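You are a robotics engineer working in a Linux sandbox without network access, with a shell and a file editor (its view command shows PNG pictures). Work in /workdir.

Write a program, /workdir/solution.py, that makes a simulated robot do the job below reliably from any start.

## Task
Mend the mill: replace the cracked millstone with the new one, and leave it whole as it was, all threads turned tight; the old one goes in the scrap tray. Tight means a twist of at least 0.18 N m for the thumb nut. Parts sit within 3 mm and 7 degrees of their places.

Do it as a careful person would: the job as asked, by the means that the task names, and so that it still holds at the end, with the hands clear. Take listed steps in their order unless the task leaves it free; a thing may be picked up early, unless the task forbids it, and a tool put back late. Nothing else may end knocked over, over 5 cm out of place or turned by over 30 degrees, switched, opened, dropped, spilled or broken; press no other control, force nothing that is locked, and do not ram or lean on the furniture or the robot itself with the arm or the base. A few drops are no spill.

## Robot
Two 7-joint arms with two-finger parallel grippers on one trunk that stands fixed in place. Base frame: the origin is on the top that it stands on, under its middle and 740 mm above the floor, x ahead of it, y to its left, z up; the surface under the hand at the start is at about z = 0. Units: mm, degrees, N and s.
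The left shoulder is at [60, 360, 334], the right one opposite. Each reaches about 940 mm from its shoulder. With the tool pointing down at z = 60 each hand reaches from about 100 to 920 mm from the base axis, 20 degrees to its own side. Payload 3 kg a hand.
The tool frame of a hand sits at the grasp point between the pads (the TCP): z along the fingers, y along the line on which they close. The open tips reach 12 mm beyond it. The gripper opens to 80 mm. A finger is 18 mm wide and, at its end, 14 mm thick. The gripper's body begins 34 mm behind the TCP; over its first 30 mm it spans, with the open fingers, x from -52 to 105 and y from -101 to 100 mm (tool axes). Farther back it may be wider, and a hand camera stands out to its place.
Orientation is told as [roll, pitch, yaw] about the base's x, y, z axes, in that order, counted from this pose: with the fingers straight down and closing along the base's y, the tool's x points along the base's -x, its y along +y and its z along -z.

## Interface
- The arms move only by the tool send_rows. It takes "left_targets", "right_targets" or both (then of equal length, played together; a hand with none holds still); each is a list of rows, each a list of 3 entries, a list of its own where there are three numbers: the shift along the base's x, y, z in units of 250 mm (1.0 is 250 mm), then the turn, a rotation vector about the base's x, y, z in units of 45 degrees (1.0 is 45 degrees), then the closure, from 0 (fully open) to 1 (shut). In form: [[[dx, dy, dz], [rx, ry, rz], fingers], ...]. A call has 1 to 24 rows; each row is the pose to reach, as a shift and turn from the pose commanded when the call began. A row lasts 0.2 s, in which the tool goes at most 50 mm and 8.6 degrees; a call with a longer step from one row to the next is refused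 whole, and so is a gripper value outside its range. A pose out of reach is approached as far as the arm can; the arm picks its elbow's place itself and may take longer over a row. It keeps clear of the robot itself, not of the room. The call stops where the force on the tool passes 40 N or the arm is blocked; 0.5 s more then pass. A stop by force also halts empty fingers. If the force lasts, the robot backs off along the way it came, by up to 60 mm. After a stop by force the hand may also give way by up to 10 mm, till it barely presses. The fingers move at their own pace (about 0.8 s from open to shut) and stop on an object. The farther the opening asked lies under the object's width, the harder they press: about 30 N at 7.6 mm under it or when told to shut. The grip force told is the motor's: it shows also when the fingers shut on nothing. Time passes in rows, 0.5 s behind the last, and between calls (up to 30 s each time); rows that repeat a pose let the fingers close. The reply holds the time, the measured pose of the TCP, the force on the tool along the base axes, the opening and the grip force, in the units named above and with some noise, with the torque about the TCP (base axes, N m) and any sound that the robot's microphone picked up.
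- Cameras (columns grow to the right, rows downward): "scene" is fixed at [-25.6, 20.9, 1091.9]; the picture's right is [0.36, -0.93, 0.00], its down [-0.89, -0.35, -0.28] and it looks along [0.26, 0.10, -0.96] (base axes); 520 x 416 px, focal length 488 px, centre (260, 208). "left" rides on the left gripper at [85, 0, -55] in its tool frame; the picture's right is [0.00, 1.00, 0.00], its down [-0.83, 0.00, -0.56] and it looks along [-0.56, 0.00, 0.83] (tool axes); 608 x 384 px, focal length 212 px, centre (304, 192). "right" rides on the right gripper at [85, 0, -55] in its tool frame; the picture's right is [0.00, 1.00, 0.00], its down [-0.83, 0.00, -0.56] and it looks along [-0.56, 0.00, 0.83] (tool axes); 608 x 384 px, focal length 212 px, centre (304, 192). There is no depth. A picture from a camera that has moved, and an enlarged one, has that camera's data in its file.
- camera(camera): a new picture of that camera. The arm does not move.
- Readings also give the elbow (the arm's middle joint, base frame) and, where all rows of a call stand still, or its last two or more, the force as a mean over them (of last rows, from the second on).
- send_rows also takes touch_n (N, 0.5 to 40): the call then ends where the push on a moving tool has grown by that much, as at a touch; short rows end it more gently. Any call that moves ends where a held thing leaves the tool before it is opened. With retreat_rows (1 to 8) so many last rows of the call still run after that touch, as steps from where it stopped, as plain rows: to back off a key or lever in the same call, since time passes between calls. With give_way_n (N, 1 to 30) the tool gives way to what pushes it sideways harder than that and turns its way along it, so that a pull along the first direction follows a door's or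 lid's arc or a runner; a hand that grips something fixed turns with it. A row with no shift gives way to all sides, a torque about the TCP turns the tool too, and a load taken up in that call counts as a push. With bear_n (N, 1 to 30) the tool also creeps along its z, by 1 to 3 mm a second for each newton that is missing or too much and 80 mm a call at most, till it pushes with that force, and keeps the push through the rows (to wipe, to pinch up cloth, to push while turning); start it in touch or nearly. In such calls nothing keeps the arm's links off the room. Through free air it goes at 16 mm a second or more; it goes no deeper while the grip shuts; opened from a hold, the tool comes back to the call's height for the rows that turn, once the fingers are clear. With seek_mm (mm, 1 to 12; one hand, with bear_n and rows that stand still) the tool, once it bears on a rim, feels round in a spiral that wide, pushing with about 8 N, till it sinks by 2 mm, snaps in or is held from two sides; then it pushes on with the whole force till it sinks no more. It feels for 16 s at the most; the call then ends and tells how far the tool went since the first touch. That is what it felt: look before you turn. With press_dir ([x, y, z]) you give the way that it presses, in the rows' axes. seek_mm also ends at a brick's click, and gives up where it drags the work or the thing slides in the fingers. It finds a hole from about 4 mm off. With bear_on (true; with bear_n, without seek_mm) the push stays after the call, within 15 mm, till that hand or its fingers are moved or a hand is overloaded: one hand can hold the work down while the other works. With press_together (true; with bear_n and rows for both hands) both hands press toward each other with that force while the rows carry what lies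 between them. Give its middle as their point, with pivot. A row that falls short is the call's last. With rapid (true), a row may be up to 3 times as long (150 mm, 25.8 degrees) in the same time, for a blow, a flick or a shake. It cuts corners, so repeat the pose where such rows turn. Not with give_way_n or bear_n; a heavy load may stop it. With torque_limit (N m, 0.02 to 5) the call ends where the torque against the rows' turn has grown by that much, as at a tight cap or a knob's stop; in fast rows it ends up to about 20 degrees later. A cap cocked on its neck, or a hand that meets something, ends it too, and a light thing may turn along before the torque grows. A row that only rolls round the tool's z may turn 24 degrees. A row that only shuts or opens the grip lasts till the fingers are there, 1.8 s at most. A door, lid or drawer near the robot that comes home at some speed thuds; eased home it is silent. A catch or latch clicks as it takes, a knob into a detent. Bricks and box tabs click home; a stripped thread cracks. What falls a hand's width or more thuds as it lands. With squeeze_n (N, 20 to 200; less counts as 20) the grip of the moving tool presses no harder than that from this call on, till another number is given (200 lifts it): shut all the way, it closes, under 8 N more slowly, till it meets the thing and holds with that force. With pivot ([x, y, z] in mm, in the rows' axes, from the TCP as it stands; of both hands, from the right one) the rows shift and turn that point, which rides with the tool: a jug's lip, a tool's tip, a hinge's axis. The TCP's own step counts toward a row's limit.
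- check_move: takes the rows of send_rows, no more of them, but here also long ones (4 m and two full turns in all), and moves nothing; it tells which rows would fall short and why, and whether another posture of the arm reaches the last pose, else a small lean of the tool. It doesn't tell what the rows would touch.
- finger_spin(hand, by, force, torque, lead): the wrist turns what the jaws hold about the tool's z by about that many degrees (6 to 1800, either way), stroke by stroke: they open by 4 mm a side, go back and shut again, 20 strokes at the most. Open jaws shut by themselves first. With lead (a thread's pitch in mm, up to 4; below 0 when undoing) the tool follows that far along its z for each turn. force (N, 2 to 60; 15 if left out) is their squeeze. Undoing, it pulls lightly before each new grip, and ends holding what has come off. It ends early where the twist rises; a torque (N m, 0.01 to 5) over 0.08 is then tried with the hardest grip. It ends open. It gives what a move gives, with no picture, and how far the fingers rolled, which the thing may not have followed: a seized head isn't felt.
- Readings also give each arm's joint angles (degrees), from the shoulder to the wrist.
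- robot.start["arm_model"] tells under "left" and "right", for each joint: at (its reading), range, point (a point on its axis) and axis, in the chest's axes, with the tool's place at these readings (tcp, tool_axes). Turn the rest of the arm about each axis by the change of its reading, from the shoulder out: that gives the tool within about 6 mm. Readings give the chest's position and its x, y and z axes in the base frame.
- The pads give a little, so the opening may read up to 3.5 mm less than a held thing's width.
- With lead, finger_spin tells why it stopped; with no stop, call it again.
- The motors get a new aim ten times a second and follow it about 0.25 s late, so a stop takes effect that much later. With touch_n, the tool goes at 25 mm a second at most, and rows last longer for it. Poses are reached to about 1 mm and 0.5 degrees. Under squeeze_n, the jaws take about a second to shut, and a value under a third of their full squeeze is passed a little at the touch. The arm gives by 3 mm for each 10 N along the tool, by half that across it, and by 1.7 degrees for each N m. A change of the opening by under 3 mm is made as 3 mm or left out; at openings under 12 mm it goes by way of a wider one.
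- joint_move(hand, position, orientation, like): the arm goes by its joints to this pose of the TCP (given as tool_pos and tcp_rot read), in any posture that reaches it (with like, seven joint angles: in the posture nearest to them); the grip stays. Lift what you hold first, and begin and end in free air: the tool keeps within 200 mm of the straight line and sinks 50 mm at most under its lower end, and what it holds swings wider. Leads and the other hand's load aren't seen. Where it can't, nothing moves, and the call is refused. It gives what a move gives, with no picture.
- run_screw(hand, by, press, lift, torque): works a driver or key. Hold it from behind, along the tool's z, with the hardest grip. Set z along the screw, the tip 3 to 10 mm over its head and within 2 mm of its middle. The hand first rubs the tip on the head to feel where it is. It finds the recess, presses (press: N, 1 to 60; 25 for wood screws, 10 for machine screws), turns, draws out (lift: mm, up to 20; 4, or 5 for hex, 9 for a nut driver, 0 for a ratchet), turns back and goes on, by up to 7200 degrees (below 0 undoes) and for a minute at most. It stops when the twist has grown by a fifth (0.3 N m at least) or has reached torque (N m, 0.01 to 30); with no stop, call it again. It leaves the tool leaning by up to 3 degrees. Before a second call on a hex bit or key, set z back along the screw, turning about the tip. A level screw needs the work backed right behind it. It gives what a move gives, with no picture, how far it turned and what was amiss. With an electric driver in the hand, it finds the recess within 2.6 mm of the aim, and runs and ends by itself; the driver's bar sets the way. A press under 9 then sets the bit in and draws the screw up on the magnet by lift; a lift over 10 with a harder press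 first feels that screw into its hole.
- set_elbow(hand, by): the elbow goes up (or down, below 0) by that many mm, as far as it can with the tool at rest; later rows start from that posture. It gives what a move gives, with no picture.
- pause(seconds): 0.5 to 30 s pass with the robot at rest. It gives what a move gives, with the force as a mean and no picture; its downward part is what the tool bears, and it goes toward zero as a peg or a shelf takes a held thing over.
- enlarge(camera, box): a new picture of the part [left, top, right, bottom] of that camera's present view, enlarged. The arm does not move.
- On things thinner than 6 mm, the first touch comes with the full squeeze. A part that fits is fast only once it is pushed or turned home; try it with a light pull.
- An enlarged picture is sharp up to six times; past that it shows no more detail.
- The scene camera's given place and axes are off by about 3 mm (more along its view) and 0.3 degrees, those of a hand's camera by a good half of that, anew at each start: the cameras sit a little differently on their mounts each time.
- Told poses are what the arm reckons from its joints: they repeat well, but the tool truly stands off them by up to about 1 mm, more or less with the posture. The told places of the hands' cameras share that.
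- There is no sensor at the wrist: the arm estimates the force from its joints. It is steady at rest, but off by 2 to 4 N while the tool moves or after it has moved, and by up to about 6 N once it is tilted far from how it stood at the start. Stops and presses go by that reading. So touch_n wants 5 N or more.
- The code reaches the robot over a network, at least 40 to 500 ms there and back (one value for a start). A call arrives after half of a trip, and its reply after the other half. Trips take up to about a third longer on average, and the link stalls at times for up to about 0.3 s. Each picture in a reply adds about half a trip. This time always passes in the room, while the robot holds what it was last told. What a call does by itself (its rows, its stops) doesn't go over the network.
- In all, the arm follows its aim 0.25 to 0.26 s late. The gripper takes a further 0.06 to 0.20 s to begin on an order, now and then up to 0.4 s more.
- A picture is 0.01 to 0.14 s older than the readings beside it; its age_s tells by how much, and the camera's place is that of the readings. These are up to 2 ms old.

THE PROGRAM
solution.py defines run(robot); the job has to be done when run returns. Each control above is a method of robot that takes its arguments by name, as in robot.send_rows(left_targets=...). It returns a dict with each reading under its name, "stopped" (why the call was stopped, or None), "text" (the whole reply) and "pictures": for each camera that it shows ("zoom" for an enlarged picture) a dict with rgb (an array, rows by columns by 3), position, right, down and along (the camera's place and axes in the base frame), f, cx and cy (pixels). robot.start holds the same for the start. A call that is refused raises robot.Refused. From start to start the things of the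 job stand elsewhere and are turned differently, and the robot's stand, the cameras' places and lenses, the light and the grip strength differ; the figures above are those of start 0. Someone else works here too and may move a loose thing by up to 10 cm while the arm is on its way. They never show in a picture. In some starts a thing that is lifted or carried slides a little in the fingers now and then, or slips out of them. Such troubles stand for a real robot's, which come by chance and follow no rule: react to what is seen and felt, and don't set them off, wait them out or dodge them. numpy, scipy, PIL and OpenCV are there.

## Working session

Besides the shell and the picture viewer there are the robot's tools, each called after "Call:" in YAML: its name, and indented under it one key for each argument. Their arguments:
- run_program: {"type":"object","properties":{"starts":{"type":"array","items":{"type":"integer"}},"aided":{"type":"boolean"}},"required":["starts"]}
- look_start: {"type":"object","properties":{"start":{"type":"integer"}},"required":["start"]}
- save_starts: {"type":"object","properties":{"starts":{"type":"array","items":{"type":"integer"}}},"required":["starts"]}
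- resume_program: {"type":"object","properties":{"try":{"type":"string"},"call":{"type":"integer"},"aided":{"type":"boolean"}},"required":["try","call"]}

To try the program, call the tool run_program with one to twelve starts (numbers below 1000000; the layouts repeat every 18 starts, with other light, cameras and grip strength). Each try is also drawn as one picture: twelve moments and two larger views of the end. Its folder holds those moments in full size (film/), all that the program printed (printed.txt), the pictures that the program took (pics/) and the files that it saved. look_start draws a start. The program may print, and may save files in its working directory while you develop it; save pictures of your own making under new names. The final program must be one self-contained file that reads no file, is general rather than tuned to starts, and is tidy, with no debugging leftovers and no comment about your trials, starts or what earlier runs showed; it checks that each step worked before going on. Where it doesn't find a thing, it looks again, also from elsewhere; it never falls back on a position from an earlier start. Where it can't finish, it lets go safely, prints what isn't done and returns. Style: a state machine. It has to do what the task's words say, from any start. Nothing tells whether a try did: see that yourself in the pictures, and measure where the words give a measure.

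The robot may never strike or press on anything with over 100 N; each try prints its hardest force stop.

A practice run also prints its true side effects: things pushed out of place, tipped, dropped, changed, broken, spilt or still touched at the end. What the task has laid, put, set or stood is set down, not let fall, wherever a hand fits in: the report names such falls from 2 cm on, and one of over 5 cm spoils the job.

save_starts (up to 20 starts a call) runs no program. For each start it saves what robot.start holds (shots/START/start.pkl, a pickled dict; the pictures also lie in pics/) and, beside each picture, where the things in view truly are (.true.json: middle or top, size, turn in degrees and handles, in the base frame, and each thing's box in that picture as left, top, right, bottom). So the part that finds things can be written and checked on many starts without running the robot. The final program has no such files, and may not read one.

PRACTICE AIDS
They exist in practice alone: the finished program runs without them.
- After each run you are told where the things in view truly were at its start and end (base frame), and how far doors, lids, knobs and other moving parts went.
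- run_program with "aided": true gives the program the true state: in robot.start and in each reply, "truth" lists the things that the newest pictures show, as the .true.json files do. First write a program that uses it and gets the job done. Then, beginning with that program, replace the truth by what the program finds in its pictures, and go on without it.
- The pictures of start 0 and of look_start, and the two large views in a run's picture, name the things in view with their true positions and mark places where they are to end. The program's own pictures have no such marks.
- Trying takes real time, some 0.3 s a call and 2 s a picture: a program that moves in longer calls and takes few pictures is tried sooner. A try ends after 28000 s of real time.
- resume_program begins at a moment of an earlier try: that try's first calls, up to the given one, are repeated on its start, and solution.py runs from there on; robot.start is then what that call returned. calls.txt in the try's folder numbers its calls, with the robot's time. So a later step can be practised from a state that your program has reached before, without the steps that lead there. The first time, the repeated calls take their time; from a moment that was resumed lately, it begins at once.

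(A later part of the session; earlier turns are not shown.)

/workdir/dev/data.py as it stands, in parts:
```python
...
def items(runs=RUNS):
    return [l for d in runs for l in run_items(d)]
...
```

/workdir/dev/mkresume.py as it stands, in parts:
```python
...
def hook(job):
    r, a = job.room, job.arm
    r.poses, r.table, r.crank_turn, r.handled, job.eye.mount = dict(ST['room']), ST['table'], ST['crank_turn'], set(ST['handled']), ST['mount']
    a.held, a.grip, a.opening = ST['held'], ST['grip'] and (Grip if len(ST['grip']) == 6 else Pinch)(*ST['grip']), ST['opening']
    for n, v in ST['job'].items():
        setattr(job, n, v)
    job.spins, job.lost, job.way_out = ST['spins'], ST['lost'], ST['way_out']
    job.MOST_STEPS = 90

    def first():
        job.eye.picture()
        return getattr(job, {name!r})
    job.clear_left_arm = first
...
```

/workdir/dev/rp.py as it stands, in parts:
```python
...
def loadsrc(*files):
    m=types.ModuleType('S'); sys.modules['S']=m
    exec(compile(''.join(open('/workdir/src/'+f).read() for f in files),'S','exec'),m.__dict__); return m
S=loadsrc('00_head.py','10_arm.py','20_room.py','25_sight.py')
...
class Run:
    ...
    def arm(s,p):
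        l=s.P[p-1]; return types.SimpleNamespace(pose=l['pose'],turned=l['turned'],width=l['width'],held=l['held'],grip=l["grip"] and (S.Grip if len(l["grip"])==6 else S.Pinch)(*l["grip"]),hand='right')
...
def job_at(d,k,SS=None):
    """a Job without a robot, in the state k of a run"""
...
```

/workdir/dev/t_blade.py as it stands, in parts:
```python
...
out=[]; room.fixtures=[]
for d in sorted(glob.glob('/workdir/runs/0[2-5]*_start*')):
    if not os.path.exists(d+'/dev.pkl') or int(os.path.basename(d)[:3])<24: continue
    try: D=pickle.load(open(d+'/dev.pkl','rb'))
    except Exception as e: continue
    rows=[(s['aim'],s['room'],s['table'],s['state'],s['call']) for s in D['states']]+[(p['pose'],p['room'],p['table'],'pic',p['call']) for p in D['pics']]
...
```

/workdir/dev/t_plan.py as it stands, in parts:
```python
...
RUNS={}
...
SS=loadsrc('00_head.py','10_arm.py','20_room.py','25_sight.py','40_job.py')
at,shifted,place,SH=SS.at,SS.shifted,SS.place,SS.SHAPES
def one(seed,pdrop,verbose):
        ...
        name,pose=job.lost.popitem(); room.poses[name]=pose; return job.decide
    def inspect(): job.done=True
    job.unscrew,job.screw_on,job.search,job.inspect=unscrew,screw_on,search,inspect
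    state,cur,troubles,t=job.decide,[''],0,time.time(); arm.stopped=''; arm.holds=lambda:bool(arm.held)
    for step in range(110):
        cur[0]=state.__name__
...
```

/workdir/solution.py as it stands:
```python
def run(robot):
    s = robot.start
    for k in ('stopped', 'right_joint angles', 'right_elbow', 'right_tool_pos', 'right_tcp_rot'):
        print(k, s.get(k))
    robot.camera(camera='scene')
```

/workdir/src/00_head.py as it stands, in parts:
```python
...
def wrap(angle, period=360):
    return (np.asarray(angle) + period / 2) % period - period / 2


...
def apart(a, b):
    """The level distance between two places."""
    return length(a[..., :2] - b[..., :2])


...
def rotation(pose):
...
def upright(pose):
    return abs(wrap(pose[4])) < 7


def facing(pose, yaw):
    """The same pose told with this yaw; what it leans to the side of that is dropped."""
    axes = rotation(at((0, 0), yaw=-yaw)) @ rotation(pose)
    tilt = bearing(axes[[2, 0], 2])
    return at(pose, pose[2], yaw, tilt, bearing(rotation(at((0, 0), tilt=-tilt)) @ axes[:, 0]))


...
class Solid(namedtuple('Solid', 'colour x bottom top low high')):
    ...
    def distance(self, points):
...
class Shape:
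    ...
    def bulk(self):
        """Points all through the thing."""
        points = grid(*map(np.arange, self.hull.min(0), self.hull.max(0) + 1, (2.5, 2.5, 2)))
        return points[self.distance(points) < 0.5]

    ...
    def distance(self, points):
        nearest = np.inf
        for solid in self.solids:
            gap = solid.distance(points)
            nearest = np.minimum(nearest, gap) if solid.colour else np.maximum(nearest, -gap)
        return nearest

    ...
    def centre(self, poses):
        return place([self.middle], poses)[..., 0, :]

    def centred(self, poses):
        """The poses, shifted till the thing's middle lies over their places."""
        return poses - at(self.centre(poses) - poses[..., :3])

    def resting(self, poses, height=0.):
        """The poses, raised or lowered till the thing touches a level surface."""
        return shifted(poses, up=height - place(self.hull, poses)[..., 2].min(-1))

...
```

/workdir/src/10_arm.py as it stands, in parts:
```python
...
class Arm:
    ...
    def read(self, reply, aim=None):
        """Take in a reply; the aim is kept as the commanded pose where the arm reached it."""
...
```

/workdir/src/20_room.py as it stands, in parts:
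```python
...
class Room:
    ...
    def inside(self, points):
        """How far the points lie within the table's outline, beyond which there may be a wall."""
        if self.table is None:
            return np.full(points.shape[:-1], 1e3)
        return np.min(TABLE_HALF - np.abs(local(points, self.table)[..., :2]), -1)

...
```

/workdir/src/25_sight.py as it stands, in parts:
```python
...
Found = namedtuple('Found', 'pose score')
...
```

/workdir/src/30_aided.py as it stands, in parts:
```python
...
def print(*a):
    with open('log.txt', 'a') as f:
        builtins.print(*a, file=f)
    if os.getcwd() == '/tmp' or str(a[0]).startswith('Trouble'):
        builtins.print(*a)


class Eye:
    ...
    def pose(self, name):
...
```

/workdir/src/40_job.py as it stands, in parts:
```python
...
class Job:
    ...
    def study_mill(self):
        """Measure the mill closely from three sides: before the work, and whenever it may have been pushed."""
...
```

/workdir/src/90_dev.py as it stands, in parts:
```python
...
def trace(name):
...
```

```bash
cd /workdir; grep -B3 -A2 "passed its limit" runs/0[45]*/log.txt | cut -c1-230 | head -80
```

```text
runs/040_start137/log.txt-[ 219.5 c133 p 24]    travel of 576 () cost 429 [ 251.5 -140.    29.   -57.4    0.     0. ] NoneType 1.1s
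runs/040_start137/log.txt-[ 219.5 c134 p 25]    check cracked millstone 0.65 [ 204.6 -123.4   -0.   -43.2   -0.     1.8] ERR [ 0.6 -0.4 -0. ] yaw 2.6 truetilt 180 0.2s
runs/040_start137/log.txt-[ 225.6 c137 p 25]    stop send_rows stopped in row 5 (right hand): the force on the tool changed by as much as was asked; the commanded pose now l [ 204.4 -123.1   28.6] 0.0
runs/040_start137/log.txt:[ 226.6 c138 p 25]    stop send_rows stopped in row 2 (right hand): the force on the tool passed its limit at 40 N (the readings are from after the [ 208.8 -125.3   28.7] 0.0
runs/040_start137/log.txt-[ 230.1 c141 p 26]    check cracked millstone 0.64 [ 203.3 -125.    -0.   -41.4   -0.    -1.7] ERR [ 0.3 -0.  -0. ] yaw 1.9 truetilt 180 0.3s
runs/040_start137/log.txt-[ 230.1 c142 p 27]    check cracked millstone 0.63 [ 203.4 -125.    -0.   -43.1   -0.    -1.1] ERR [ 0.4 -0.  -0. ] yaw 0.8 truetilt 180 0.3s
--
runs/040_start137/log.txt-[ 237.5 c144 p 27]    travel of 576 () cost 420 [ 252.6 -133.7   29.   -57.8    0.     0. ] NoneType 1.0s
runs/040_start137/log.txt-[ 237.5 c145 p 28]    check cracked millstone 0.62 [ 203.5 -125.4   -0.   -44.2   -0.    -1. ] ERR [ 0.5 -0.4 -0. ] yaw -0.2 truetilt 180 0.2s
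runs/040_start137/log.txt-[ 243.2 c148 p 28]    stop send_rows stopped in row 5 (right hand): the force on the tool changed by as much as was asked; the commanded pose now l [ 203.5 -124.    28.6] 0.0
runs/040_start137/log.txt:[ 244.2 c149 p 28]    stop send_rows stopped in row 2 (right hand): the force on the tool passed its limit at 40 N (the readings are from after the [ 205.6 -124.8   28.5] 0.0
runs/040_start137/log.txt-[ 247.5 c152 p 29]    check cracked millstone 0.63 [ 203.8 -126.6   -0.   -45.2   -0.     1.6] ERR [ 0.8 -0.6 -0. ] yaw 1.4 truetilt 180 0.3s
runs/040_start137/log.txt-[ 247.5 c152 p 29] APPROACH cracked millstone 
--
runs/040_start137/log.txt-[ 256.9 c155 p 30]    check cracked millstone 0.58 [ 203.5 -126.6   -0.   -43.6   -0.     2.9] ERR [ 0.5 -0.6 -0. ] yaw 4.3 truetilt 180 0.2s
runs/040_start137/log.txt-[ 259.7 c157 p 30]    elbow gap 224 [ 193.1 -307.9  628.1] [ -6.2  14.6  53.7 162.7 -15.6  35.1  21.7]
runs/040_start137/log.txt-[ 261.3 c158 p 30]    elbow gap 212 [ 213.9 -303.9  615.9] [ -1.8  18.3  47.5 162.  -21.5  33.   25.6]
runs/040_start137/log.txt:[ 261.3 c158 p 30]    stop send_rows stopped in row 5 (right hand): the force on the tool passed its limit at 40 N (the readings are from after the [ 201.1 -142.6   31. ] 0.0
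runs/040_start137/log.txt:[ 262.2 c159 p 30]    stop send_rows stopped in row 2 (right hand): the force on the tool passed its limit at 40 N (the readings are from after the [ 203.7 -144.1   30.8] 0.0
runs/040_start137/log.txt-[ 264.7 c162 p 31]    check cracked millstone 0.56 [ 204.1 -126.9   -0.   -40.7   -0.    -0.1] ERR [ 0.1  0.1 -0. ] yaw 4.2 truetilt 180 0.2s
runs/040_start137/log.txt-[ 264.7 c162 p 31] APPROACH cracked millstone 
--
runs/040_start137/log.txt-[ 264.7 c162 p 31] SLIDE cracked millstone 
runs/040_start137/log.txt-[ 273.8 c164 p 31]    travel of 576 () cost 454 [ 251.4 -151.4   31.1  122.7   25.     0. ] NoneType 1.0s
runs/040_start137/log.txt-[ 273.8 c165 p 32]    check cracked millstone 0.55 [ 203.7 -127.    -0.   -40.8   -0.    -0. ] ERR [-0.3  0.  -0. ] yaw 4.2 truetilt 180 0.2s
runs/040_start137/log.txt:[ 278.6 c168 p 32]    stop send_rows stopped in row 5 (right hand): the force on the tool passed its limit at 40 N (the readings are from after the [ 200.9 -142.4   30.9] 0.0
runs/040_start137/log.txt-[ 283.8 c173 p 33]    check cracked millstone 0.55 [ 249.9 -134.5   -0.   -40.8   -0.    -0.2] ERR [-0.1  0.5 -0. ] yaw 3.0 truetilt 180 0.3s
runs/040_start137/log.txt-[ 283.8 c173 p 33] APPROACH cracked millstone 
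--
runs/042_start137/log.txt-[ 216.3 c  3 p  1]    travel of 576 () cost 428 [ 251.5 -140.    29.   -57.4    0.     0. ] NoneType 1.0s
runs/042_start137/log.txt-[ 216.3 c  4 p  2]    check cracked millstone 0.64 [ 204.9 -123.6   -0.   -43.2   -0.    -0.2] ERR [ 0.9 -0.6 -0. ] yaw 0.5 truetilt 180 0.4s
runs/042_start137/log.txt-[ 222.5 c  7 p  2]    stop send_rows stopped in row 5 (right hand): the force on the tool changed by as much as was asked; the commanded pose now l [ 204.4 -122.8   28.6] 0.0
runs/042_start137/log.txt:[ 223.4 c  8 p  2]    stop send_rows stopped in row 2 (right hand): the force on the tool passed its limit at 40 N (the readings are from after the [ 208.3 -124.8   28.4] 0.0
runs/042_start137/log.txt-[ 227.2 c 11 p  3]    check cracked millstone 0.63 [ 204.9 -124.2   -0.   -43.5   -0.     1.9] ERR [-0.1 -0.2 -0. ] yaw 2.4 truetilt 180 0.3s
runs/042_start137/log.txt-[ 227.2 c 12 p  4]    check cracked millstone 0.64 [ 205.  -124.2   -0.   -41.6   -0.    -1.4] ERR [-0.  -0.2 -0. ] yaw 1.0 truetilt 180 0.3s
--
runs/050_start97/log.txt-[ 397.9 c151 p 37] APPROACH cracked millstone 
runs/050_start97/log.txt-[ 400.7 c154 p 37]    travel of 36 (7,) cost 50 [311.2  51.2  80.5  30.   45.    0. ] Grip 0.2s
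runs/050_start97/log.txt-[ 400.7 c155 p 38]    check cracked millstone 0.62 [308.6  50.3  62.8 -89.6   0.    0.1] ERR [-1.4  0.3 -1.2] yaw 0.5 truetilt 0 0.3s
runs/050_start97/log.txt:[ 402.5 c156 p 38]    stop send_rows stopped in row 3 (right hand): the force on the tool passed its limit at 40 N (the readings are from after the [310.6  49.9 120.1] 80.0
runs/050_start97/log.txt:[ 402.5 c156 p 38] TROUBLE the right hand did not get through: stopped in row 3 (right hand): the force on the tool passed its limit at 40 N (the readings are from after the stop); the commanded pose is no
runs/050_start97/log.txt-[ 402.5 c156 p 38] RECOVER cracked millstone fitting
runs/050_start97/log.txt-[ 404.7 c159 p 38] APPROACH cracked millstone 
runs/050_start97/log.txt-[ 406.7 c161 p 38]    travel of 36 (7,) cost 50 [310.2  52.3  80.5  60.   45.    0. ] Grip 0.1s
runs/050_start97/log.txt-[ 406.7 c162 p 39]    check cracked millstone 0.60 [308.3  50.1  62.5 -89.6  -0.   -0.9] ERR [-1.7  0.1 -1.5] yaw -0.5 truetilt 0 0.3s
runs/050_start97/log.txt:[ 408.5 c163 p 39]    stop send_rows stopped in row 3 (right hand): the force on the tool passed its limit at 40 N (the readings are from after the [310.2  52.3 117.9] 79.8
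runs/050_start97/log.txt:[ 408.5 c163 p 39] TROUBLE the right hand did not get through: stopped in row 3 (right hand): the force on the tool passed its limit at 40 N (the readings are from after the stop); the commanded pose is no
runs/050_start97/log.txt-[ 408.5 c163 p 39] RECOVER cracked millstone fitting
runs/050_start97/log.txt-[ 410.9 c166 p 39] APPROACH cracked millstone 
--
runs/052_start98/log.txt-[ 215.8 c 64 p 15]    check new millstone 0.48 [ 157.9  192.9   -0.  -127.3   -0.     3.1] ERR [-0.1 -0.1 -0. ] yaw -0.2 truetilt 0 0.2s
runs/052_start98/log.txt-[ 215.8 c 65 p 16]    check new millstone 0.48 [ 157.8  193.    -0.  -124.2   -0.     0.1] ERR [-0.2  0.  -0. ] yaw -0.1 truetilt 0 0.2s
runs/052_start98/log.txt-[ 220.5 c 68 p 16]    stop send_rows stopped in row 5 (right hand): the force on the tool changed by as much as was asked; the commanded pose now l [141.2 189.   28.5] 0.0
runs/052_start98/log.txt:[ 222.3 c 69 p 16]    stop send_rows stopped in row 7 (right hand): the force on the tool passed its limit at 40 N (the readings are from after the [133.  139.3  28.5] 0.4
runs/052_start98/log.txt-[ 224.7 c 72 p 17]    check new millstone 0.64 [ 150.8  160.8   -0.  -124.1   -0.     1.2] ERR [-0.2 -0.2 -0. ] yaw -0.9 truetilt 0 0.3s
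runs/052_start98/log.txt-[ 224.7 c 73 p 18]    check new millstone 0.65 [ 150.8  160.8   -0.  -122.9   -0.     0.2] ERR [-0.2 -0.2 -0. ] yaw -0.7 truetilt 0 0.3s
--
runs/055_start176/log.txt-[ 246.7 c 39 p 11] APPROACH new millstone 
runs/055_start176/log.txt-[ 248.8 c 44 p 11]    travel of 55 (7,) cost 141 [361.  359.   16.5 200.   45.    0. ] Grip 0.3s
runs/055_start176/log.txt-[ 248.8 c 45 p 12]    check new millstone 0.60 [363.8 359.9  -0.  -18.1  -0.   -0. ] ERR [ 0.8  0.9 -0. ] yaw -0.1 truetilt 0 0.2s
runs/055_start176/log.txt:[ 250.1 c 46 p 12]    stop send_rows stopped in row 1 (right hand): the force on the tool passed its limit at 40 N (the readings are from after the [359.8 359.9  60.2] 80.1
runs/055_start176/log.txt:[ 250.1 c 46 p 12] TROUBLE the right hand did not get through: stopped in row 1 (right hand): the force on the tool passed its limit at 40 N (the readings are from after the stop); the commanded pose is n
runs/055_start176/log.txt-[ 250.1 c 46 p 12] RECOVER new millstone fitting
runs/055_start176/log.txt-[ 252.1 c 49 p 12] APPROACH new millstone 
```

```bash
cd /workdir/dev; cat mkresume.py | head -40; python mkresume.py 054_start176 120; sed -i 's/job.MOST_STEPS = 90/job.MOST_STEPS = 30/' ../solution.py; grep -n "MOST_STEPS" ../solution.py; (python t_plan.py 0 54 0.05 > /tmp/plan_new_a.txt 2>&1 &) ; sleep 1
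```

```text
"""mkresume.py run call [state] [extra files]: build a solution.py that goes on from the state that began at that call"""
import sys,pickle,subprocess,re
import numpy as np
d,call=sys.argv[1],int(sys.argv[2])
D=pickle.load(open(f'/workdir/runs/{d}/dev.pkl','rb'))
S=[s for s in D['states'] if s['call']<=call]; st=[s for s in S if s['call']==S[-1]['call']][0]
print(st['state'],st['call'],st['job'],list(st['room']),list(st['lost']))
st['handled']=[p for p in D['pics'] if p['call']<=call][-1]['handled']
name=sys.argv[3] if len(sys.argv)>3 else st['state']
open('/workdir/src/91_resume.py','w').write(open('/workdir/src/resume.py').read()+f'''
ST = pickle.loads({pickle.dumps(st)!r})
_run = run


def run(robot):
    patch(robot)
    _run(robot)


def hook(job):
    r, a = job.room, job.arm
    r.poses, r.table, r.crank_turn, r.handled, job.eye.mount = dict(ST['room']), ST['table'], ST['crank_turn'], set(ST['handled']), ST['mount']
    a.held, a.grip, a.opening = ST['held'], ST['grip'] and (Grip if len(ST['grip']) == 6 else Pinch)(*ST['grip']), ST['opening']
    for n, v in ST['job'].items():
        setattr(job, n, v)
    job.spins, job.lost, job.way_out = ST['spins'], ST['lost'], ST['way_out']
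    job.MOST_STEPS = 90

    def first():
        job.eye.picture()
        return getattr(job, {name!r})
    job.clear_left_arm = first
''')
subprocess.run(['/workdir/build.sh',*'00_head.py 10_arm.py 20_room.py 25_sight.py 40_job.py 90_dev.py 91_resume.py'.split(),*sys.argv[4:]])
decide 120 {'part': 'cracked millstone', 'fitting': np.True_, 'studied': True, 'tight': False} ['mill', 'leaflet', 'new millstone', 'thumb nut', 'crank', 'runner stone', 'scrap tray', 'cracked millstone'] []
1177:    MOST_STEPS, MOST_TROUBLES, MOST_NUDGES, MOST_FAILURES = 250, 15, 8, 4
1200:        for _ in range(self.MOST_STEPS):
2011:    job.MOST_STEPS = 30
```

Call:
resume_program:
  try: "053_start176"
  call: 136
  aided: true

```text
start 176: the program ran to its end; ended at 507 s after 177 calls; force stops 0; side effects: none; picture: runs/058_start176/film.png
truly, at the start (base frame, mm): new millstone middle [303.0, 411.0, 8.0], turned -108.0 degrees; runner stone middle [260.0, 150.0, 107.0], turned -90.0 degrees; mill crank middle [260.0, 111.0, 142.0], turned -90.0 degrees; thumb nut middle [260.0, 150.0, 145.0], turned -90.0 degrees; cracked millstone middle [260.0, 150.0, 72.0], turned -90.0 degrees; scrap tray top [258.0, -25.0, 4.0], turned -109.0 degrees; leaflet middle [501.0, 503.0, 133.0], turned -90.0 degrees; poppy seed mill middle [248.0, 150.0, 75.0], turned -90.0 degrees; scrap tray middle [258.0, -25.0, 15.0], turned -109.0 degrees
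truly, at the end (base frame, mm): new millstone middle [260.0, 150.0, 72.0], turned -90.0 degrees; runner stone middle [260.0, 150.0, 106.0], turned -89.0 degrees; mill crank middle [261.0, 112.0, 142.0], turned -90.0 degrees; thumb nut middle [260.0, 150.0, 145.0], turned -77.0 degrees; cracked millstone middle [261.0, -24.0, 12.0], turned -119.0 degrees; scrap tray top [258.0, -25.0, 4.0], turned -109.0 degrees; poppy seed mill middle [248.0, 150.0, 75.0], turned -90.0 degrees; scrap tray middle [258.0, -25.0, 15.0], turned -109.0 degrees
Not done: the last check.  Last trouble: None.
done False t=507 pics 35 gap 421 []
```

```bash
cd /workdir; sed -n 20,60p runs/058_start176/log.txt | cut -c1-200; tail -5 runs/058_start176/log.txt | cut -c1-200; cat /tmp/plan_new_a.txt | cut -c1-250
```

```text
[ 227.1 c 19 p  9] APPROACH new millstone fitting
[ 227.1 c 25 p  9]    travel of 55 (7,) None 0.4s
[ 233.9 c 27 p  9]    travel of 330 (7,) cost 2 [362.4 359.9  17.6 -10.  -10.    0. ] Grip 0.4s
[ 233.9 c 28 p 10]    check new millstone 0.58 [363.6 359.9  -0.  -19.1   0.    2. ] ERR [ 0.6  0.9 -0. ] yaw 0.9 truetilt 0 0.3s
[ 238.0 c 32 p 11]    check new millstone 0.33 [364.  360.1  -0.  -17.1  -0.   40.4] ERR [ 1.   1.1 -0. ] yaw 41.3 truetilt 0 0.3s
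[ 240.8 c 34 p 11] APPROACH new millstone 
[ 240.8 c 40 p 11]    travel of 55 (7,) None 0.4s
[ 252.0 c 50 p 11]    travel of 330 (7,) cost 17 [361.3 359.5  17.  190.   35.    0. ] Grip 0.8s
[ 252.0 c 51 p 12]    check new millstone 0.62 [363.8 360.   -0.  -17.1  -0.   -1.4] ERR [ 0.8  1.  -0. ] yaw -0.5 truetilt 0 0.3s
[ 256.0 c 55 p 13]    check new millstone 0.45 [364.  360.   -0.  -18.5   0.   14.6] ERR [ 1.  1. -0.] yaw 14.1 truetilt 0 0.2s
[ 257.8 c 56 p 13] APPROACH new millstone 
[ 260.9 c 62 p 13]    travel of 55 (7,) cost 122 [361.  359.6  16.5 190.   45.    0. ] Grip 0.3s
[ 260.9 c 63 p 14]    check new millstone 0.60 [363.8 359.9  -0.  -18.5  -0.    0.1] ERR [ 0.8  0.9 -0. ] yaw -0.4 truetilt 0 0.2s
[ 264.1 c 66 p 15]    check new millstone 0.57 [363.6 359.6  -0.  -18.4  -0.    5.2] ERR [ 0.6  0.6 -0. ] yaw 4.8 truetilt 0 0.2s
[ 264.1 c 66 p 15] LIFT new millstone fitting
[ 268.2 c 69 p 16]    in_fingers new millstone 0.54 [  2.8  -0.   16.5 151.6  45.   58. ] -> [  2.8  -0.1  17.1 152.9  45.2  58. ] ERR [ 0.5  0.6 -1.1] yaw 1.0 truetilt 0 0.2s
[ 268.2 c 69 p 16] FIT new millstone fitting
[ 271.7 c 71 p 16]    travel of 4 () cost 26 [257.8 149.5  81.1 206.2  45.2   0. ] Grip 0.1s
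[ 271.7 c 72 p 17]    in_fingers new millstone 0.47 [  2.8   0.   17.1 152.9  45.2  58. ] -> [  3.    0.   16.9 153.   44.9  58. ] ERR [ 0.2  0.9 -0.9] yaw 1.1 truetilt 0 0.2s
[ 280.1 c 76 p 17]    stop send_rows stopped in row 11 (right hand): the force on the tool changed by as much as was asked; the commanded pose now  [257.8 149.7  88. ] 56.9
[ 280.1 c 77 p 18]    in_fingers new millstone 0.49 [  3.    0.   16.9 153.   44.9  58. ] -> [  2.7  -0.   17.  152.5  44.9  58. ] ERR [ 0.3  0.9 -0.9] yaw 0.7 truetilt 1 0.2s
[ 298.3 c 78 p 18]    text ["right joints allow a turn about the tool's z of: [160.0, -170.0]", 'the right tool went since the first touch: [0.0, -0.2, -0.1]']
[ 299.4 c 79 p 18]    stop send_rows stopped in row 2 (right hand): the force on the tool changed by as much as was asked; the commanded pose now l [257.8 150.   79.5] 56.9
[ 303.5 c 83 p 19]    check new millstone 0.60 [260.1 151.2  62.9 359.1  -0.    1. ] ERR [ 0.1  1.2 -1.1] yaw 0.1 truetilt 0 0.3s
[ 303.5 c 83 p 19] APPROACH runner stone fitting
[ 307.4 c 85 p 19]    travel of 6 (7,) cost 4 [147.8  68.5  54.  157.3   0.    0. ] Grip 0.1s
[ 307.4 c 86 p 20]    check runner stone 0.71 [148.5  68.1  -0.  247.3   0.    0.1] ERR [ 0.5  0.1 -0.5] yaw -1.5 truetilt 0 0.4s
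[ 310.7 c 89 p 21]    check runner stone 0.62 [148.6  68.5  -0.  247.5   0.   -1.1] ERR [ 0.6  0.5 -0.5] yaw -2.6 truetilt 0 0.4s
[ 310.7 c 89 p 21] LIFT runner stone fitting
[ 314.5 c 92 p 22]    in_fingers runner stone 0.59 [-0.  0. 54. 90. -0. 14.] -> [-0.4  0.3 54.6 89.6  0.5 14. ] ERR [-0.6  1.1 -1.1] yaw -0.3 truetilt 0 0.4s
[ 314.5 c 92 p 22] FIT runner stone fitting
[ 318.1 c 94 p 22]    travel of 4 () cost 1 [260.7 150.8 134.6 180.1   0.5   0. ] Grip 0.1s
[ 318.1 c 95 p 23]    in_fingers runner stone 0.60 [-0.4  0.  54.6 90.   0.5 14. ] -> [-1.1 -0.1 54.6 89.7  0.3 14. ] ERR [-0.4  0.2 -0.8] yaw -0.4 truetilt 0 0.5s
[ 321.3 c 97 p 23]    stop send_rows stopped in row 5 (right hand): the force on the tool changed by as much as was asked; the commanded pose now l [261.6 150.9 203.1] 13.8
[ 321.3 c 98 p 24]    in_fingers runner stone 0.58 [-1.1  0.  54.6 90.   0.3 14. ] -> [-0.8  0.1 54.8 89.4  0.5 14. ] ERR [-0.2 -0.  -0.2] yaw -0.7 truetilt 0 0.5s
[ 328.5 c 99 p 24]    stop send_rows stopped in row 2 (right hand): it sank and bears again, or is held from two sides; the commanded pose is now t [260.6 150.1 134.5] 13.8
[ 328.5 c 99 p 24]    text ["right joints allow a turn about the tool's z of: [230.0, -140.0]", 'the right tool went since the first touch: [-0.7, -1.0, -68.2]', 'stopped in row 2 (right hand): it san
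[ 329.7 c100 p 24]    stop send_rows stopped in row 2 (right hand): the force on the tool changed by as much as was asked; the commanded pose now l [260.7 150.6 134.4] 13.8
[ 332.5 c103 p 25]    check runner stone 0.63 [260.6 150.8  80.3 270.1   0.    0.4] ERR [ 0.6  0.8 -0.2] yaw 0.5 truetilt 0 0.4s
[ 332.5 c103 p 25] APPROACH crank fitting
[ 335.7 c105 p 25]    travel of 10 (7,) cost 1 [417.8  81.7  14.5 157.9   0.    0. ] Grip 0.1s
[ 499.6 c169 p 35]    text ['fingers rolled: 1.0', 'strokes: 2', 'stopped: the twist at the wrist rose to the torque asked for']
[ 502.0 c171 p 35] FINISH thumb nut fitting
[ 502.0 c171 p 35] RECOVER thumb nut fitting
[ 504.3 c174 p 35] RECOVER thumb nut 
[ 506.9 c177 p 35] END done False
25 L 7 done 52 {'moves': 2, 'drops': 1, 'tight': 1} 0 ['DROP crank [231.   4.   0. -43.   0.   0.]'] 20s
Traceback (most recent call last):
  File "/workdir/dev/t_plan.py", line 71, in <module>
    r=[one(s,float(sys.argv[3]),len(sys.argv)>4) for s in range(int(sys.argv[1]),int(sys.argv[2]))]; print(sum(r),len(r))
       ~~~^^^^^^^^^^^^^^^^^^^^^^^^^^^^^^^^^^^^^^
  File "/workdir/dev/t_plan.py", line 60, in one
    try: state=state()
               ~~~~~^^
  File "S", line 1317, in study_mill
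  File "S", line 1097, in zoom
  File "S", line 76, in place
  File "S", line 66, in rotation
TypeError: 'NoneType' object is not subscriptable
```

```bash
cd /workdir/dev; python - <<'E'
s=open('t_plan.py').read()
s=s.replace("    def inspect(): job.done=True\n","    def inspect(): job.done=True\n    def study_mill(): job.studied=True; return job.decide\n    job.study_mill=study_mill\n")
open('t_plan.py','w').write(s)
E
export OMP_NUM_THREADS=1 OPENBLAS_NUM_THREADS=1; (timeout 540 python t_plan.py 26 62 0.06 > /tmp/plan_a.txt 2>&1 &); timeout 540 python t_plan.py 100 136 0.06 > /tmp/plan_b.txt 2>&1; sleep 5; cut -c1-250 /tmp/plan_a.txt /tmp/plan_b.txt
```

```text
43 L 7 done 71 {'moves': 2, 'drops': 2, 'tight': 1} 0 ['DROP crank [298.  81.  62. 126.  90.  90.]', 'DROP thumb nut [358.  46.  48. 234.   0.   0.]'] 13s
57 L 3 FAIL 41 {'moves': 1, 'drops': 0} 5 ['TROUBLE there is no clear way to the next step', 'TROUBLE there is no clear way to the next step', 'TROUBLE there is no clear way to the next step', 'TROUBLE there is no clear way to the next step'] 19s
35 36
106 L 16 FAIL 39 {'moves': 0, 'drops': 1} 5 ['DROP crank [381.  92.  16. 257.   0.   0.]', 'TROUBLE there is no clear way to the next step', 'TROUBLE there is no clear way to the next step', 'TROUBLE there is no clear way to the next step'] 26s
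119 L 11 FAIL 66 {'moves': 2, 'drops': 0} 5 ['TROUBLE the fingers cannot get at the thumb nut', 'TROUBLE the fingers cannot get at the thumb nut', 'TROUBLE the fingers cannot get at the thumb nut', 'TROUBLE the fingers cannot get at the thumb nut'] 2
129 L 3 FAIL 109 {'moves': 0, 'drops': 2} 0 ['DROP crank [277. 231.  14. -88.  90.  90.]', 'DROP crank [ 260.  313.   14. -103.   90.   90.]'] 25s
33 36
```

```bash
cd /workdir/dev; export OMP_NUM_THREADS=1 OPENBLAS_NUM_THREADS=1; sed "s#'/workdir/src/'+f#os.environ.get('SRC','/workdir/src/')+f#" -i rp.py; (for s in 57 106 119 129; do SRC=/workdir/old/src_056/ python t_plan.py $s $((s+1)) 0.06 v > /tmp/old_$s.txt 2>&1; done &) ; for s in 57 106 119 129; do python t_plan.py $s $((s+1)) 0.06 v > /tmp/new_$s.txt 2>&1; done; sleep 15; for s in 57 106 119 129; do echo == $s; tail -2 /tmp/old_$s.txt | cut -c1-200;  tail -2 /tmp/new_$s.txt | cut -c1-200; done; for s in 57 106 119; do echo == $s; diff /tmp/old_$s.txt /tmp/new_$s.txt | head -30 | cut -c1-150; done
```

```text
== 57
57 L 3 FAIL 41 {'moves': 1, 'drops': 0} 5 ['TROUBLE there is no clear way to the next step', 'TROUBLE there is no clear way to the next step', 'TROUBLE there is no clear way to the next step', 'TROUBL
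0 1
57 L 3 FAIL 41 {'moves': 1, 'drops': 0} 5 ['TROUBLE there is no clear way to the next step', 'TROUBLE there is no clear way to the next step', 'TROUBLE there is no clear way to the next step', 'TROUBL
0 1
== 106
106 L 16 FAIL 39 {'moves': 0, 'drops': 1} 5 ['DROP crank [381.  92.  16. 257.   0.   0.]', 'TROUBLE there is no clear way to the next step', 'TROUBLE there is no clear way to the next step', 'TROUBLE 
0 1
106 L 16 FAIL 39 {'moves': 0, 'drops': 1} 5 ['DROP crank [381.  92.  16. 257.   0.   0.]', 'TROUBLE there is no clear way to the next step', 'TROUBLE there is no clear way to the next step', 'TROUBLE 
0 1
== 119
119 L 11 done 57 {'moves': 2, 'drops': 0, 'tight': 1} 0 [] 12s
1 1
119 L 11 FAIL 66 {'moves': 2, 'drops': 0} 5 ['TROUBLE the fingers cannot get at the thumb nut', 'TROUBLE the fingers cannot get at the thumb nut', 'TROUBLE the fingers cannot get at the thumb nut', 'T
0 1
== 129
129 L 3 done 90 {'moves': 1, 'drops': 2} 0 ['DROP crank [277. 231.  14. -88.  90.  90.]', 'DROP thumb nut [232. 107.  10. 260.  65.   0.]'] 16s
1 1
129 L 3 FAIL 109 {'moves': 0, 'drops': 2} 0 ['DROP crank [277. 231.  14. -88.  90.  90.]', 'DROP crank [ 260.  313.   14. -103.   90.   90.]'] 27s
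0 1
== 57
== 106
== 119
63,67c63,69
<    travel 2 592 205 [407.   7.  21.  30. -30.   0.] Pinch
< lift thumb nut
< after_taking thumb nut
< set_aside thumb nut
<    travel 2 600 97 [306. 139.  21. 182. -30.   0.] Pinch
---
>    travel 2 592 None
>    travel -1 56 None
>    travel -1 336 None
>    travel -1 592 None
> TROUBLE the fingers cannot get at the thumb nut
> recover thumb nut
> search thumb nut
69,77c71,121
<    travel 7 72 0 [304. 139.  17. 190.   0.   0.] Grip
< lift thumb nut
< after_taking thumb nut
< fit thumb nut
<    travel 2 24 24 [219.  -8. 151. 186.   0.   0.] Grip
< screw_on thumb nut
< inspect thumb nut
< 119 L 11 done 57 {'moves': 2, 'drops': 0, 'tight': 1} 0 [] 12s
< 1 1
---
>    travel 7 56 None
>    travel 7 336 None
>    travel 7 592 None
>    travel 2 56 None
>    travel 2 336 None
```

```bash
cd /workdir/dev; for s in 57 106; do echo == $s; cat /tmp/new_$s.txt | cut -c1-150 | tail -42 | head -34; done; echo == 119; sed -n 50,70p /tmp/new_119.txt; echo == 129; grep -v "after_taking\|^lift" /tmp/new_129.txt | sed -n 1,140p | cut -c1-120
```

```text
== 57
MOVE new millstone [524.  49.   0.   3.  -0. -28.]
approach new millstone
   travel 7 55 None
   travel 7 330 None
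   travel 7 592 None
slide new millstone
   travel 2 576 None
TROUBLE there is no clear way to the next step
recover new millstone
approach new millstone
   travel 7 55 None
   travel 7 330 None
   travel 7 592 None
slide new millstone
   travel 2 576 None
TROUBLE there is no clear way to the next step
recover new millstone
approach new millstone
   travel 7 55 None
   travel 7 330 None
   travel 7 592 None
slide new millstone
   travel 2 576 None
TROUBLE there is no clear way to the next step
recover new millstone
approach new millstone
   travel 7 55 None
   travel 7 330 None
   travel 7 592 None
slide new millstone
   travel 2 576 None
TROUBLE there is no clear way to the next step
recover new millstone
approach new millstone
== 106
   travel 2 960 57 [203. -83.  28.  28.  30.   0.] Grip
approach new millstone
   travel 7 0 None
   travel 7 0 None
   travel 7 0 None
slide new millstone
   travel 2 576 None
TROUBLE there is no clear way to the next step
recover new millstone
approach new millstone
   travel 7 0 None
   travel 7 0 None
   travel 7 0 None
slide new millstone
   travel 2 576 None
TROUBLE there is no clear way to the next step
recover new millstone
approach new millstone
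   travel 7 0 None
   travel 7 0 None
   travel 7 0 None
slide new millstone
   travel 2 576 None
TROUBLE there is no clear way to the next step
recover new millstone
approach new millstone
   travel 7 0 None
   travel 7 0 None
   travel 7 0 None
slide new millstone
   travel 2 576 None
TROUBLE there is no clear way to the next step
recover new millstone
approach new millstone
== 119
lift crank
after_taking crank
fit crank
   travel 2 1 25 [219.  -8. 134.  45.   0.   0.] Grip
approach thumb nut
   travel 7 72 10 [402. -89.  17.  10.   0.   0.] Grip
MOVE thumb nut [409.   8.   0.  64.   0.   0.]
approach thumb nut
   travel 7 56 None
   travel 7 336 None
   travel 7 592 None
   travel 2 56 None
   travel 2 336 None
   travel 2 592 None
   travel -1 56 None
   travel -1 336 None
   travel -1 592 None
TROUBLE the fingers cannot get at the thumb nut
recover thumb nut
search thumb nut
approach thumb nut
== 129
approach thumb nut
   travel 7 36 0 [325.  99. 151. 160.   0.   0.] Grip
unscrew thumb nut
set_aside thumb nut
   travel 2 600 44 [159. 135.  17.  30.   0.   0.] Grip
approach crank
   travel 7 5 1 [325.  99. 134.  45.   0.   0.] Grip
set_aside crank
   travel 2 600 71 [264. 290.  14.  30.   0.   0.] Grip
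approach runner stone
   travel 7 4 1 [325.  99. 134.  45.   0.   0.] Grip
set_aside runner stone
   travel 2 600 79 [198.  42.  54.  60.   0.   0.] Grip
approach cracked millstone
   travel 7 36 48 [327. 102.  81.  60.  45.   0.] Grip
scrap cracked millstone
   travel 2 960 47 [249. -72.  28.  93.  30.   0.] Grip
approach new millstone
   travel 7 49 None
   travel 7 294 32 [433.  79.  17. -20.  20.   0.] Grip
set_aside new millstone
   travel 2 600 182 [426. -73.  17.  60.  20.   0.] Grip
approach new millstone
   travel 7 71 45 [423. -72.  17. 140.  45.   0.] Grip
fit new millstone
   travel 2 4 27 [324. 101.  81. 132.  45.   0.] Grip
approach runner stone
   travel 7 6 11 [198.  42.  54.  60.   0.   0.] Grip
fit runner stone
   travel 2 4 1 [325.  99. 134.  45.   0.   0.] Grip
approach crank
   travel 7 10 1 [264. 290.  14.  30.   0.   0.] Grip
fit crank
   travel 2 1 1 [325.  99. 134.  45.   0.   0.] Grip
DROP crank [277. 231.  14. -88.  90.  90.]
approach crank
   travel 7 0 None
   travel 7 16 227 [360. 209.  17.  92.  35.   0.] Grip
set_aside crank
   travel 2 600 150 [401. 343.  23. 180.  50.   0.] Grip
approach crank
   travel 7 0 None
   travel 7 22 158 [404. 343.  18. 180.   5.   0.] Grip
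set_aside crank
   travel 2 600 175 [337. 276.  31.  -0.  50.   0.] Grip
approach crank
   travel 7 0 None
   travel 7 22 262 [334. 276.  17.  -0.  35.   0.] Grip
set_aside crank
   travel 2 600 212 [326. 216.  23.  30.  50.   0.] Grip
approach crank
   travel 7 0 None
   travel 7 16 None
   travel 7 1249 29 [321. 262.  17. 120.  20.   0.] Pinch
set_aside crank
   travel 2 600 124 [504. -55.  17. 120.  20.   0.] Pinch
approach crank
   travel 7 0 None
   travel 7 22 200 [ 505. -103.   18.   30.    5.    0.] Grip
set_aside crank
   travel 2 600 165 [ 377. -205.   31.   90.   50.    0.] Grip
approach crank
   travel 7 0 None
   travel 7 22 209 [ 377. -209.   17.   90.   20.    0.] Grip
set_aside crank
   travel 2 600 173 [ 431. -150.   28.   90.   50.    0.] Grip
approach crank
   travel 7 0 None
   travel 7 22 193 [ 431. -152.   17.   90.   20.    0.] Grip
set_aside crank
   travel 2 600 224 [ 377. -209.   28.   90.   50.    0.] Grip
approach crank
   travel 7 0 None
   travel 7 22 210 [ 377. -212.   17.   90.   20.    0.] Grip
set_aside crank
   travel 2 600 233 [ 431. -150.   28.   90.   50.    0.] Grip
approach crank
   travel 7 0 None
   travel 7 22 193 [ 431. -152.   17.   90.   20.    0.] Grip
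set_aside crank
   travel 2 600 230 [431. 329.  28. 180.  50.   0.] Grip
approach crank
   travel 7 0 None
   travel 7 22 158 [434. 329.  18. 180.   5.   0.] Grip
set_aside crank
   travel 2 600 238 [337. 276.  31.  -0.  50.   0.] Grip
approach crank
   travel 7 0 None
   travel 7 22 262 [334. 276.  17.  -0.  35.   0.] Grip
set_aside crank
   travel 2 600 266 [294. 203.  23.  90.  50.   0.] Grip
DROP crank [ 260.  313.   14. -103.   90.   90.]
approach crank
   travel 7 0 None
   travel 7 22 192 [335. 269.  17.  77.  20.   0.] Grip
set_aside crank
   travel 2 600 250 [294. 205.  28.  90.  50.   0.] Grip
approach crank
   travel 7 0 None
   travel 7 16 240 [294. 204.  17.  90.  35.   0.] Grip
set_aside crank
   travel 2 600 275 [401. 343.  23. 180.  50.   0.] Grip
approach crank
   travel 7 0 None
   travel 7 22 158 [404. 343.  18. 180.   5.   0.] Grip
129 L 3 FAIL 109 {'moves': 0, 'drops': 2} 0 ['DROP crank [277. 231.  14. -88.  90.  90.]', 'DROP crank [ 260.  313.   14
0 1
```

```bash
cd /workdir/dev; cat > t_right.py <<'E'
"""planner-only: how many regrips a crank on its side takes. t_right.py seed0 seed1 [v]"""
import t_plan as T
from t_plan import *
def case(seed,verbose):
    rng=np.random.default_rng(seed); d=T.RUNS[seed%18]
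    ks=[k for k,s in enumerate(Run(d).states) if s['state']=='approach' and s['job']['part']==SS.CRANK and len([n for n in s['room'] if n in (SS.NEW,SS.RUNNER) and s['room'][n][2]>60])==2]
    _,job=job_at(d,ks[0],SS); arm,room=job.arm,job.room; name=SS.CRANK
    room.poses.pop(name)
    for _ in range(300):
        xy=shifted(at(room.poses[SS.MILL],0,rng.uniform(0,360)),rng.uniform(90,200))
        q=SH[name].resting(SH[name].centred(at(xy,0,rng.uniform(0,360),90,rng.choice([90,-90]))))
        hull=place(SH[name].bulk[::7],q)
        if room.distance(hull).min()>2 and room.inside(hull).min()>30 and SS.apart(q,arm.shoulder)>250: break
    room.poses[name]=q
    def send(poses,**o):
        arm.pose=arm.aim=poses[-1]; arm.turned=arm.aim_turned=SS.rotation(arm.aim); arm.arrived=True; arm.stopped=''
        arm.width=max(arm.opening,(arm.grip or job.grip).width if arm.held or (arm.opening==0 and job.grip and cur[0]=='lift') else 0); return True
    def feel(*w,force=7):
        send([shifted(w[-1],up=7*(force==7))]); return force==7
    arm.send,arm.feel=send,feel; job.mind_elbow=lambda:None; arm.can_follow=lambda w:True
    def find(name,pose):
        if not SS.upright(pose) and cur[0]=='set_aside':
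            t=abs(SS.wrap(pose[4])); p=SS.facing(pose,pose[3]+180*(SS.wrap(pose[4])<0))
            return SH[name].resting(SH[name].centred(at(SH[name].centre(pose),0,p[3],90,90 if SS.wrap(p[5])>0 else -90)))
        return pose
    job.eye.find=find; job.eye.check=lambda name,pose:SS.Found(pose,.6); job.eye.check_grip=lambda:arm.grip
    plain=job.try_travel; trace=[]
    def tt(options,skip=(),least=2):
        o=plain(options,skip,least); trace.append(f"{cur[0]} {least} {len(options)} "+(f'{o.cost:.0f} {o.poses[-1].round()} {type(o.grip).__name__} lean {SS.wrap(o.grip.least_lean):.0f}' if o else '')); return o
    job.try_travel=tt; arm.stopped=''; arm.holds=lambda:bool(arm.held)
    state,cur,n=job.decide,[''],0
    try:
        while state.__name__!='fit' and n<7:
            cur[0]=state.__name__; n+=cur[0]=='set_aside'; state=state()
    except SS.Trouble as e: n=-1; trace.append(str(e))
    if verbose: print({k:v.round()[:4].tolist() for k,v in room.poses.items()},q.round()); print('\n'.join(trace))
    return n
t=time.time(); r={s:case(s,len(sys.argv)>3) for s in range(int(sys.argv[1]),int(sys.argv[2]))}
print(list(r.values()),{s:n for s,n in r.items() if n<0 or n>3},f'{time.time()-t:.0f}s')
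E
export OMP_NUM_THREADS=1 OPENBLAS_NUM_THREADS=1; (SRC=/workdir/old/src_056/ timeout 500 python t_right.py 0 54 > /tmp/r_old.txt 2>&1 &); timeout 500 python t_right.py 0 54; sleep 8; cat /tmp/r_old.txt
```

```text
Traceback (most recent call last):
  File "/workdir/dev/t_right.py", line 38, in <module>
    t=time.time(); r={s:case(s,len(sys.argv)>3) for s in range(int(sys.argv[1]),int(sys.argv[2]))}
                        ~~~~^^^^^^^^^^^^^^^^^^^
  File "/workdir/dev/t_right.py", line 7, in case
    _,job=job_at(d,ks[0],SS); arm,room=job.arm,job.room; name=SS.CRANK
                   ~~^^^
IndexError: list index out of range
Traceback (most recent call last):
  File "/workdir/dev/t_right.py", line 38, in <module>
    t=time.time(); r={s:case(s,len(sys.argv)>3) for s in range(int(sys.argv[1]),int(sys.argv[2]))}
                        ~~~~^^^^^^^^^^^^^^^^^^^
  File "/workdir/dev/t_right.py", line 7, in case
    _,job=job_at(d,ks[0],SS); arm,room=job.arm,job.room; name=SS.CRANK
                   ~~^^^
IndexError: list index out of range
```

```bash
cd /workdir/dev; python - <<'E'
s=open('t_right.py').read()
s=s.replace("rng=np.random.default_rng(seed); d=T.RUNS[seed%18]","rng=np.random.default_rng(seed); d=GOOD[seed%18]")
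s=s.replace("s['state']=='approach' and s['job']['part']==SS.CRANK and len(","s['state']=='approach' and s['job']['part']==SS.CRANK and s['room'].get(SS.NEW,[0,0,0])[2]>60 and len(")
s=s.replace("def case(","""GOOD={}
for d in sorted(glob.glob('/workdir/runs/0[2-5]*_start*')):
    if int(os.path.basename(d)[:3]) in (24,25,26,27,30,40,54) and os.path.exists(d+'/dev.pkl') and 'END done True' in open(d+'/log.txt').read() and '025_start67' not in d: GOOD[int(d.split('start')[1])%18]=d
def case(""")
s=s.replace("_,job=job_at(d,ks[0],SS)","SS.Grip=SS.Grip; _,job=job_at(d,ks[0],SS)")
open('t_right.py','w').write(s)
E
export OMP_NUM_THREADS=1 OPENBLAS_NUM_THREADS=1; (SRC=/workdir/old/src_056/ timeout 500 python t_right.py 0 54 > /tmp/r_old.txt 2>&1 &); timeout 500 python t_right.py 0 54; sleep 8; cat /tmp/r_old.txt
```

```text
[1, 1, 2, 4, 2, 2, -1, 1, 3, 4, 2, 2, 1, 2, 2, 2, 1, 5, 3, 3, 1, 4, 1, 1, 2, 2, 3, 2, 3, 2, 2, 1, 2, 2, 3, 1, 3, 2, 2, 1, 2, 2, 1, 5, 2, 1, 5, 3, 1, 2, 1, 2, 2, 2] {3: 4, 6: -1, 9: 4, 17: 5, 21: 4, 43: 5, 46: 5} 259s
[1, 1, 2, 4, 2, 2, -1, 1, 3, 4, 4, 2, 1, 2, 2, 2, 1, 5, 3, 3, 1, 2, 1, 1, 2, 2, 3, 2, 3, 2, 2, 1, 2, 2, 3, 1, 3, 2, 2, 1, 2, 2, 1, 5, 2, 1, 5, 3, 1, 2, 1, 2, 2, 2] {3: 4, 6: -1, 9: 4, 10: 4, 17: 5, 43: 5, 46: 5} 261s
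```

```bash
cd /workdir/dev; export OMP_NUM_THREADS=1 OPENBLAS_NUM_THREADS=1; (for s in 43 46; do python t_right.py $s $((s+1)) v; done > /tmp/r1.txt 2>&1 &); for s in 6 17 3; do python t_right.py $s $((s+1)) v; done; sleep 3; cat /tmp/r1.txt
```

```text
{'mill': [211.0, 200.0, -0.0, -91.0], 'leaflet': [499.0, 406.0, 0.0, 269.0], 'thumb nut': [295.0, 54.0, 0.0, 265.0], 'scrap tray': [273.0, -111.0, -0.0, 76.0], 'cracked millstone': [270.0, -111.0, 3.0, -134.0], 'new millstone': [211.0, 200.0, 64.0, -91.0], 'runner stone': [211.0, 200.0, 80.0, 270.0]} [ 72. 129.  14. 133.  90. -90.]
approach 7 0 
approach 7 6 
approach 7 402 
approach 2 0 
approach 2 6 
approach 2 402 
approach -1 0 
approach -1 6 
approach -1 402 
the fingers cannot get at the crank
[-1] {6: -1} 5s
{'mill': [360.0, 101.0, -0.0, -91.0], 'leaflet': [509.0, 439.0, 0.0, 278.0], 'thumb nut': [445.0, -45.0, 0.0, 256.0], 'scrap tray': [259.0, -132.0, -0.0, 76.0], 'cracked millstone': [257.0, -132.0, 4.0, 197.0], 'new millstone': [360.0, 101.0, 64.0, -91.0], 'runner stone': [360.0, 101.0, 80.0, -90.0]} [424. 257.  14. 154.  90.  90.]
approach 7 0 
approach 7 17 
approach 7 914 94 [402. 218.  22.  45.  20.   0.] Pinch lean 90
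set_aside 2 600 103 [149.  84.  22.   8.  20.   0.] Pinch lean 90
approach 7 0 
approach 7 22 
approach 7 1497 28 [154.  87.  17.  30.  20.   0.] Pinch lean 90
set_aside 2 600 99 [166. 176.  17.   0.  20.   0.] Pinch lean 90
approach 7 0 
approach 7 22 219 [125. 202.  18.  87.   5.   0.] Grip lean 60
set_aside 2 600 118 [164. 209.  29. 117. -25.   0.] Grip lean 60
approach 7 0 
approach 7 22 188 [162. 212.  18. 117.   5.   0.] Grip lean 60
set_aside 2 600 130 [262. 296.  29.  87. -25.   0.] Grip lean 60
approach 7 0 
approach 7 22 144 [262. 300.  17. 267. -25.   0.] Grip lean -15
set_aside 2 600 64 [127.  67.  32.  -3.  50.   0.] Grip lean -15
approach 7 10 5 [135. 149.  14.  87.   0.   0.] Grip lean 0
[5] {17: 5} 15s
{'mill': [324.0, 98.0, 0.0, -136.0], 'leaflet': [671.0, 252.0, 0.0, 238.0], 'thumb nut': [124.0, 98.0, 0.0, 275.0], 'scrap tray': [251.0, -71.0, 0.0, 32.0], 'cracked millstone': [250.0, -74.0, 2.0, -74.0], 'new millstone': [324.0, 98.0, 64.0, -136.0], 'runner stone': [324.0, 98.0, 80.0, -135.0]} [453. 134.  14. 172.  90. -90.]
approach 7 0 
approach 7 11 161 [438. 219.  18.  -8.   5.   0.] Grip lean -45
set_aside 2 600 144 [323. 234.  31. 120.  50.   0.] Grip lean -45
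approach 7 0 
approach 7 16 193 [325. 231.  17. 120.  20.   0.] Grip lean -60
set_aside 2 600 198 [458. -66.  28. 180.  50.   0.] Grip lean -60
approach 7 0 
approach 7 22 198 [462. -66.  18.   0.   5.   0.] Grip lean 60
set_aside 2 600 150 [329. 349.  29. 150. -25.   0.] Grip lean 60
approach 7 0 
approach 7 22 138 [326. 351.  18. -30. -10.   0.] Grip lean -30
set_aside 2 600 210 [359. 222.  33. 120.  50.   0.] Grip lean -30
approach 7 10 4 [424. 272.  14.  30.   0.   0.] Grip lean 0
[4] {3: 4} 5s
{'mill': [311.0, 50.0, 0.0, -91.0], 'leaflet': [575.0, 288.0, 0.0, 267.0], 'thumb nut': [449.0, -50.0, 0.0, 288.0], 'scrap tray': [271.0, -129.0, -0.0, 64.0], 'cracked millstone': [269.0, -131.0, 3.0, 184.0], 'new millstone': [311.0, 50.0, 64.0, -91.0], 'runner stone': [311.0, 50.0, 80.0, -90.0]} [330. 217.  14. 162.  90.  90.]
approach 7 0 
approach 7 17 
approach 7 1277 39 [324. 220.  17.  75.  20.   0.] Pinch lean 90
set_aside 2 600 105 [157. 126.  17.   1.  20.   0.] Pinch lean 90
approach 7 0 
approach 7 22 209 [ 74. 148.  18. 269.   5.   0.] Grip lean -45
set_aside 2 600 119 [258. 180.  31.  89.  50.   0.] Grip lean -45
approach 7 0 
approach 7 16 191 [258. 176.  17.  89.  20.   0.] Grip lean -60
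set_aside 2 600 130 [308. 180.  28.  59.  50.   0.] Grip lean -60
approach 7 0 
approach 7 16 191 [307. 177.  17.  59.  20.   0.] Grip lean -60
set_aside 2 600 139 [ 544. -204.   28.   59.   50.    0.] Grip lean -60
approach 7 0 
approach 7 22 129 [ 542. -208.   18.   59.  -10.    0.] Grip lean -30
set_aside 2 600 109 [ 552. -240.   33.   89.   50.    0.] Grip lean -30
approach 7 10 6 [ 471. -227.   14.  179.    0.    0.] Grip lean 0
[5] {43: 5} 11s
{'mill': [326.0, 99.0, -0.0, -136.0], 'leaflet': [727.0, 84.0, 0.0, 221.0], 'thumb nut': [125.0, 99.0, 0.0, 274.0], 'scrap tray': [166.0, -135.0, -0.0, 8.0], 'cracked millstone': [164.0, -137.0, 4.0, -67.0], 'new millstone': [326.0, 99.0, 64.0, -136.0], 'runner stone': [326.0, 99.0, 80.0, -135.0]} [388. -26.  14. 269.  90. -90.]
approach 7 0 
approach 7 17 178 [306. -52.  18.  89.   5.   0.] Grip lean -45
set_aside 2 600 164 [324. 234.  31. 120.  50.   0.] Grip lean -45
approach 7 0 
approach 7 16 193 [326. 231.  17. 120.  20.   0.] Grip lean -60
set_aside 2 600 162 [419. 211.  28. 120.  50.   0.] Grip lean -60
approach 7 0 
approach 7 22 
approach 7 1420 25 [445. 248.  18. 210.   0.   0.] Pinch lean 90
set_aside 2 600 124 [504. 203.  18.   0.   0.   0.] Pinch lean 90
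approach 7 0 
approach 7 22 193 [545. 226.  18.  90.   5.   0.] Grip lean 60
set_aside 2 600 125 [478. 242.  29.  90. -25.   0.] Grip lean 60
approach 7 0 
approach 7 22 163 [478. 245.  18. 270. -10.   0.] Grip lean -30
set_aside 2 600 200 [ 337. -110.   33.  150.   50.    0.] Grip lean -30
approach 7 9 61 [369. -34.  14.  75.   0.   0.] Grip lean 0
[5] {46: 5} 11s
```

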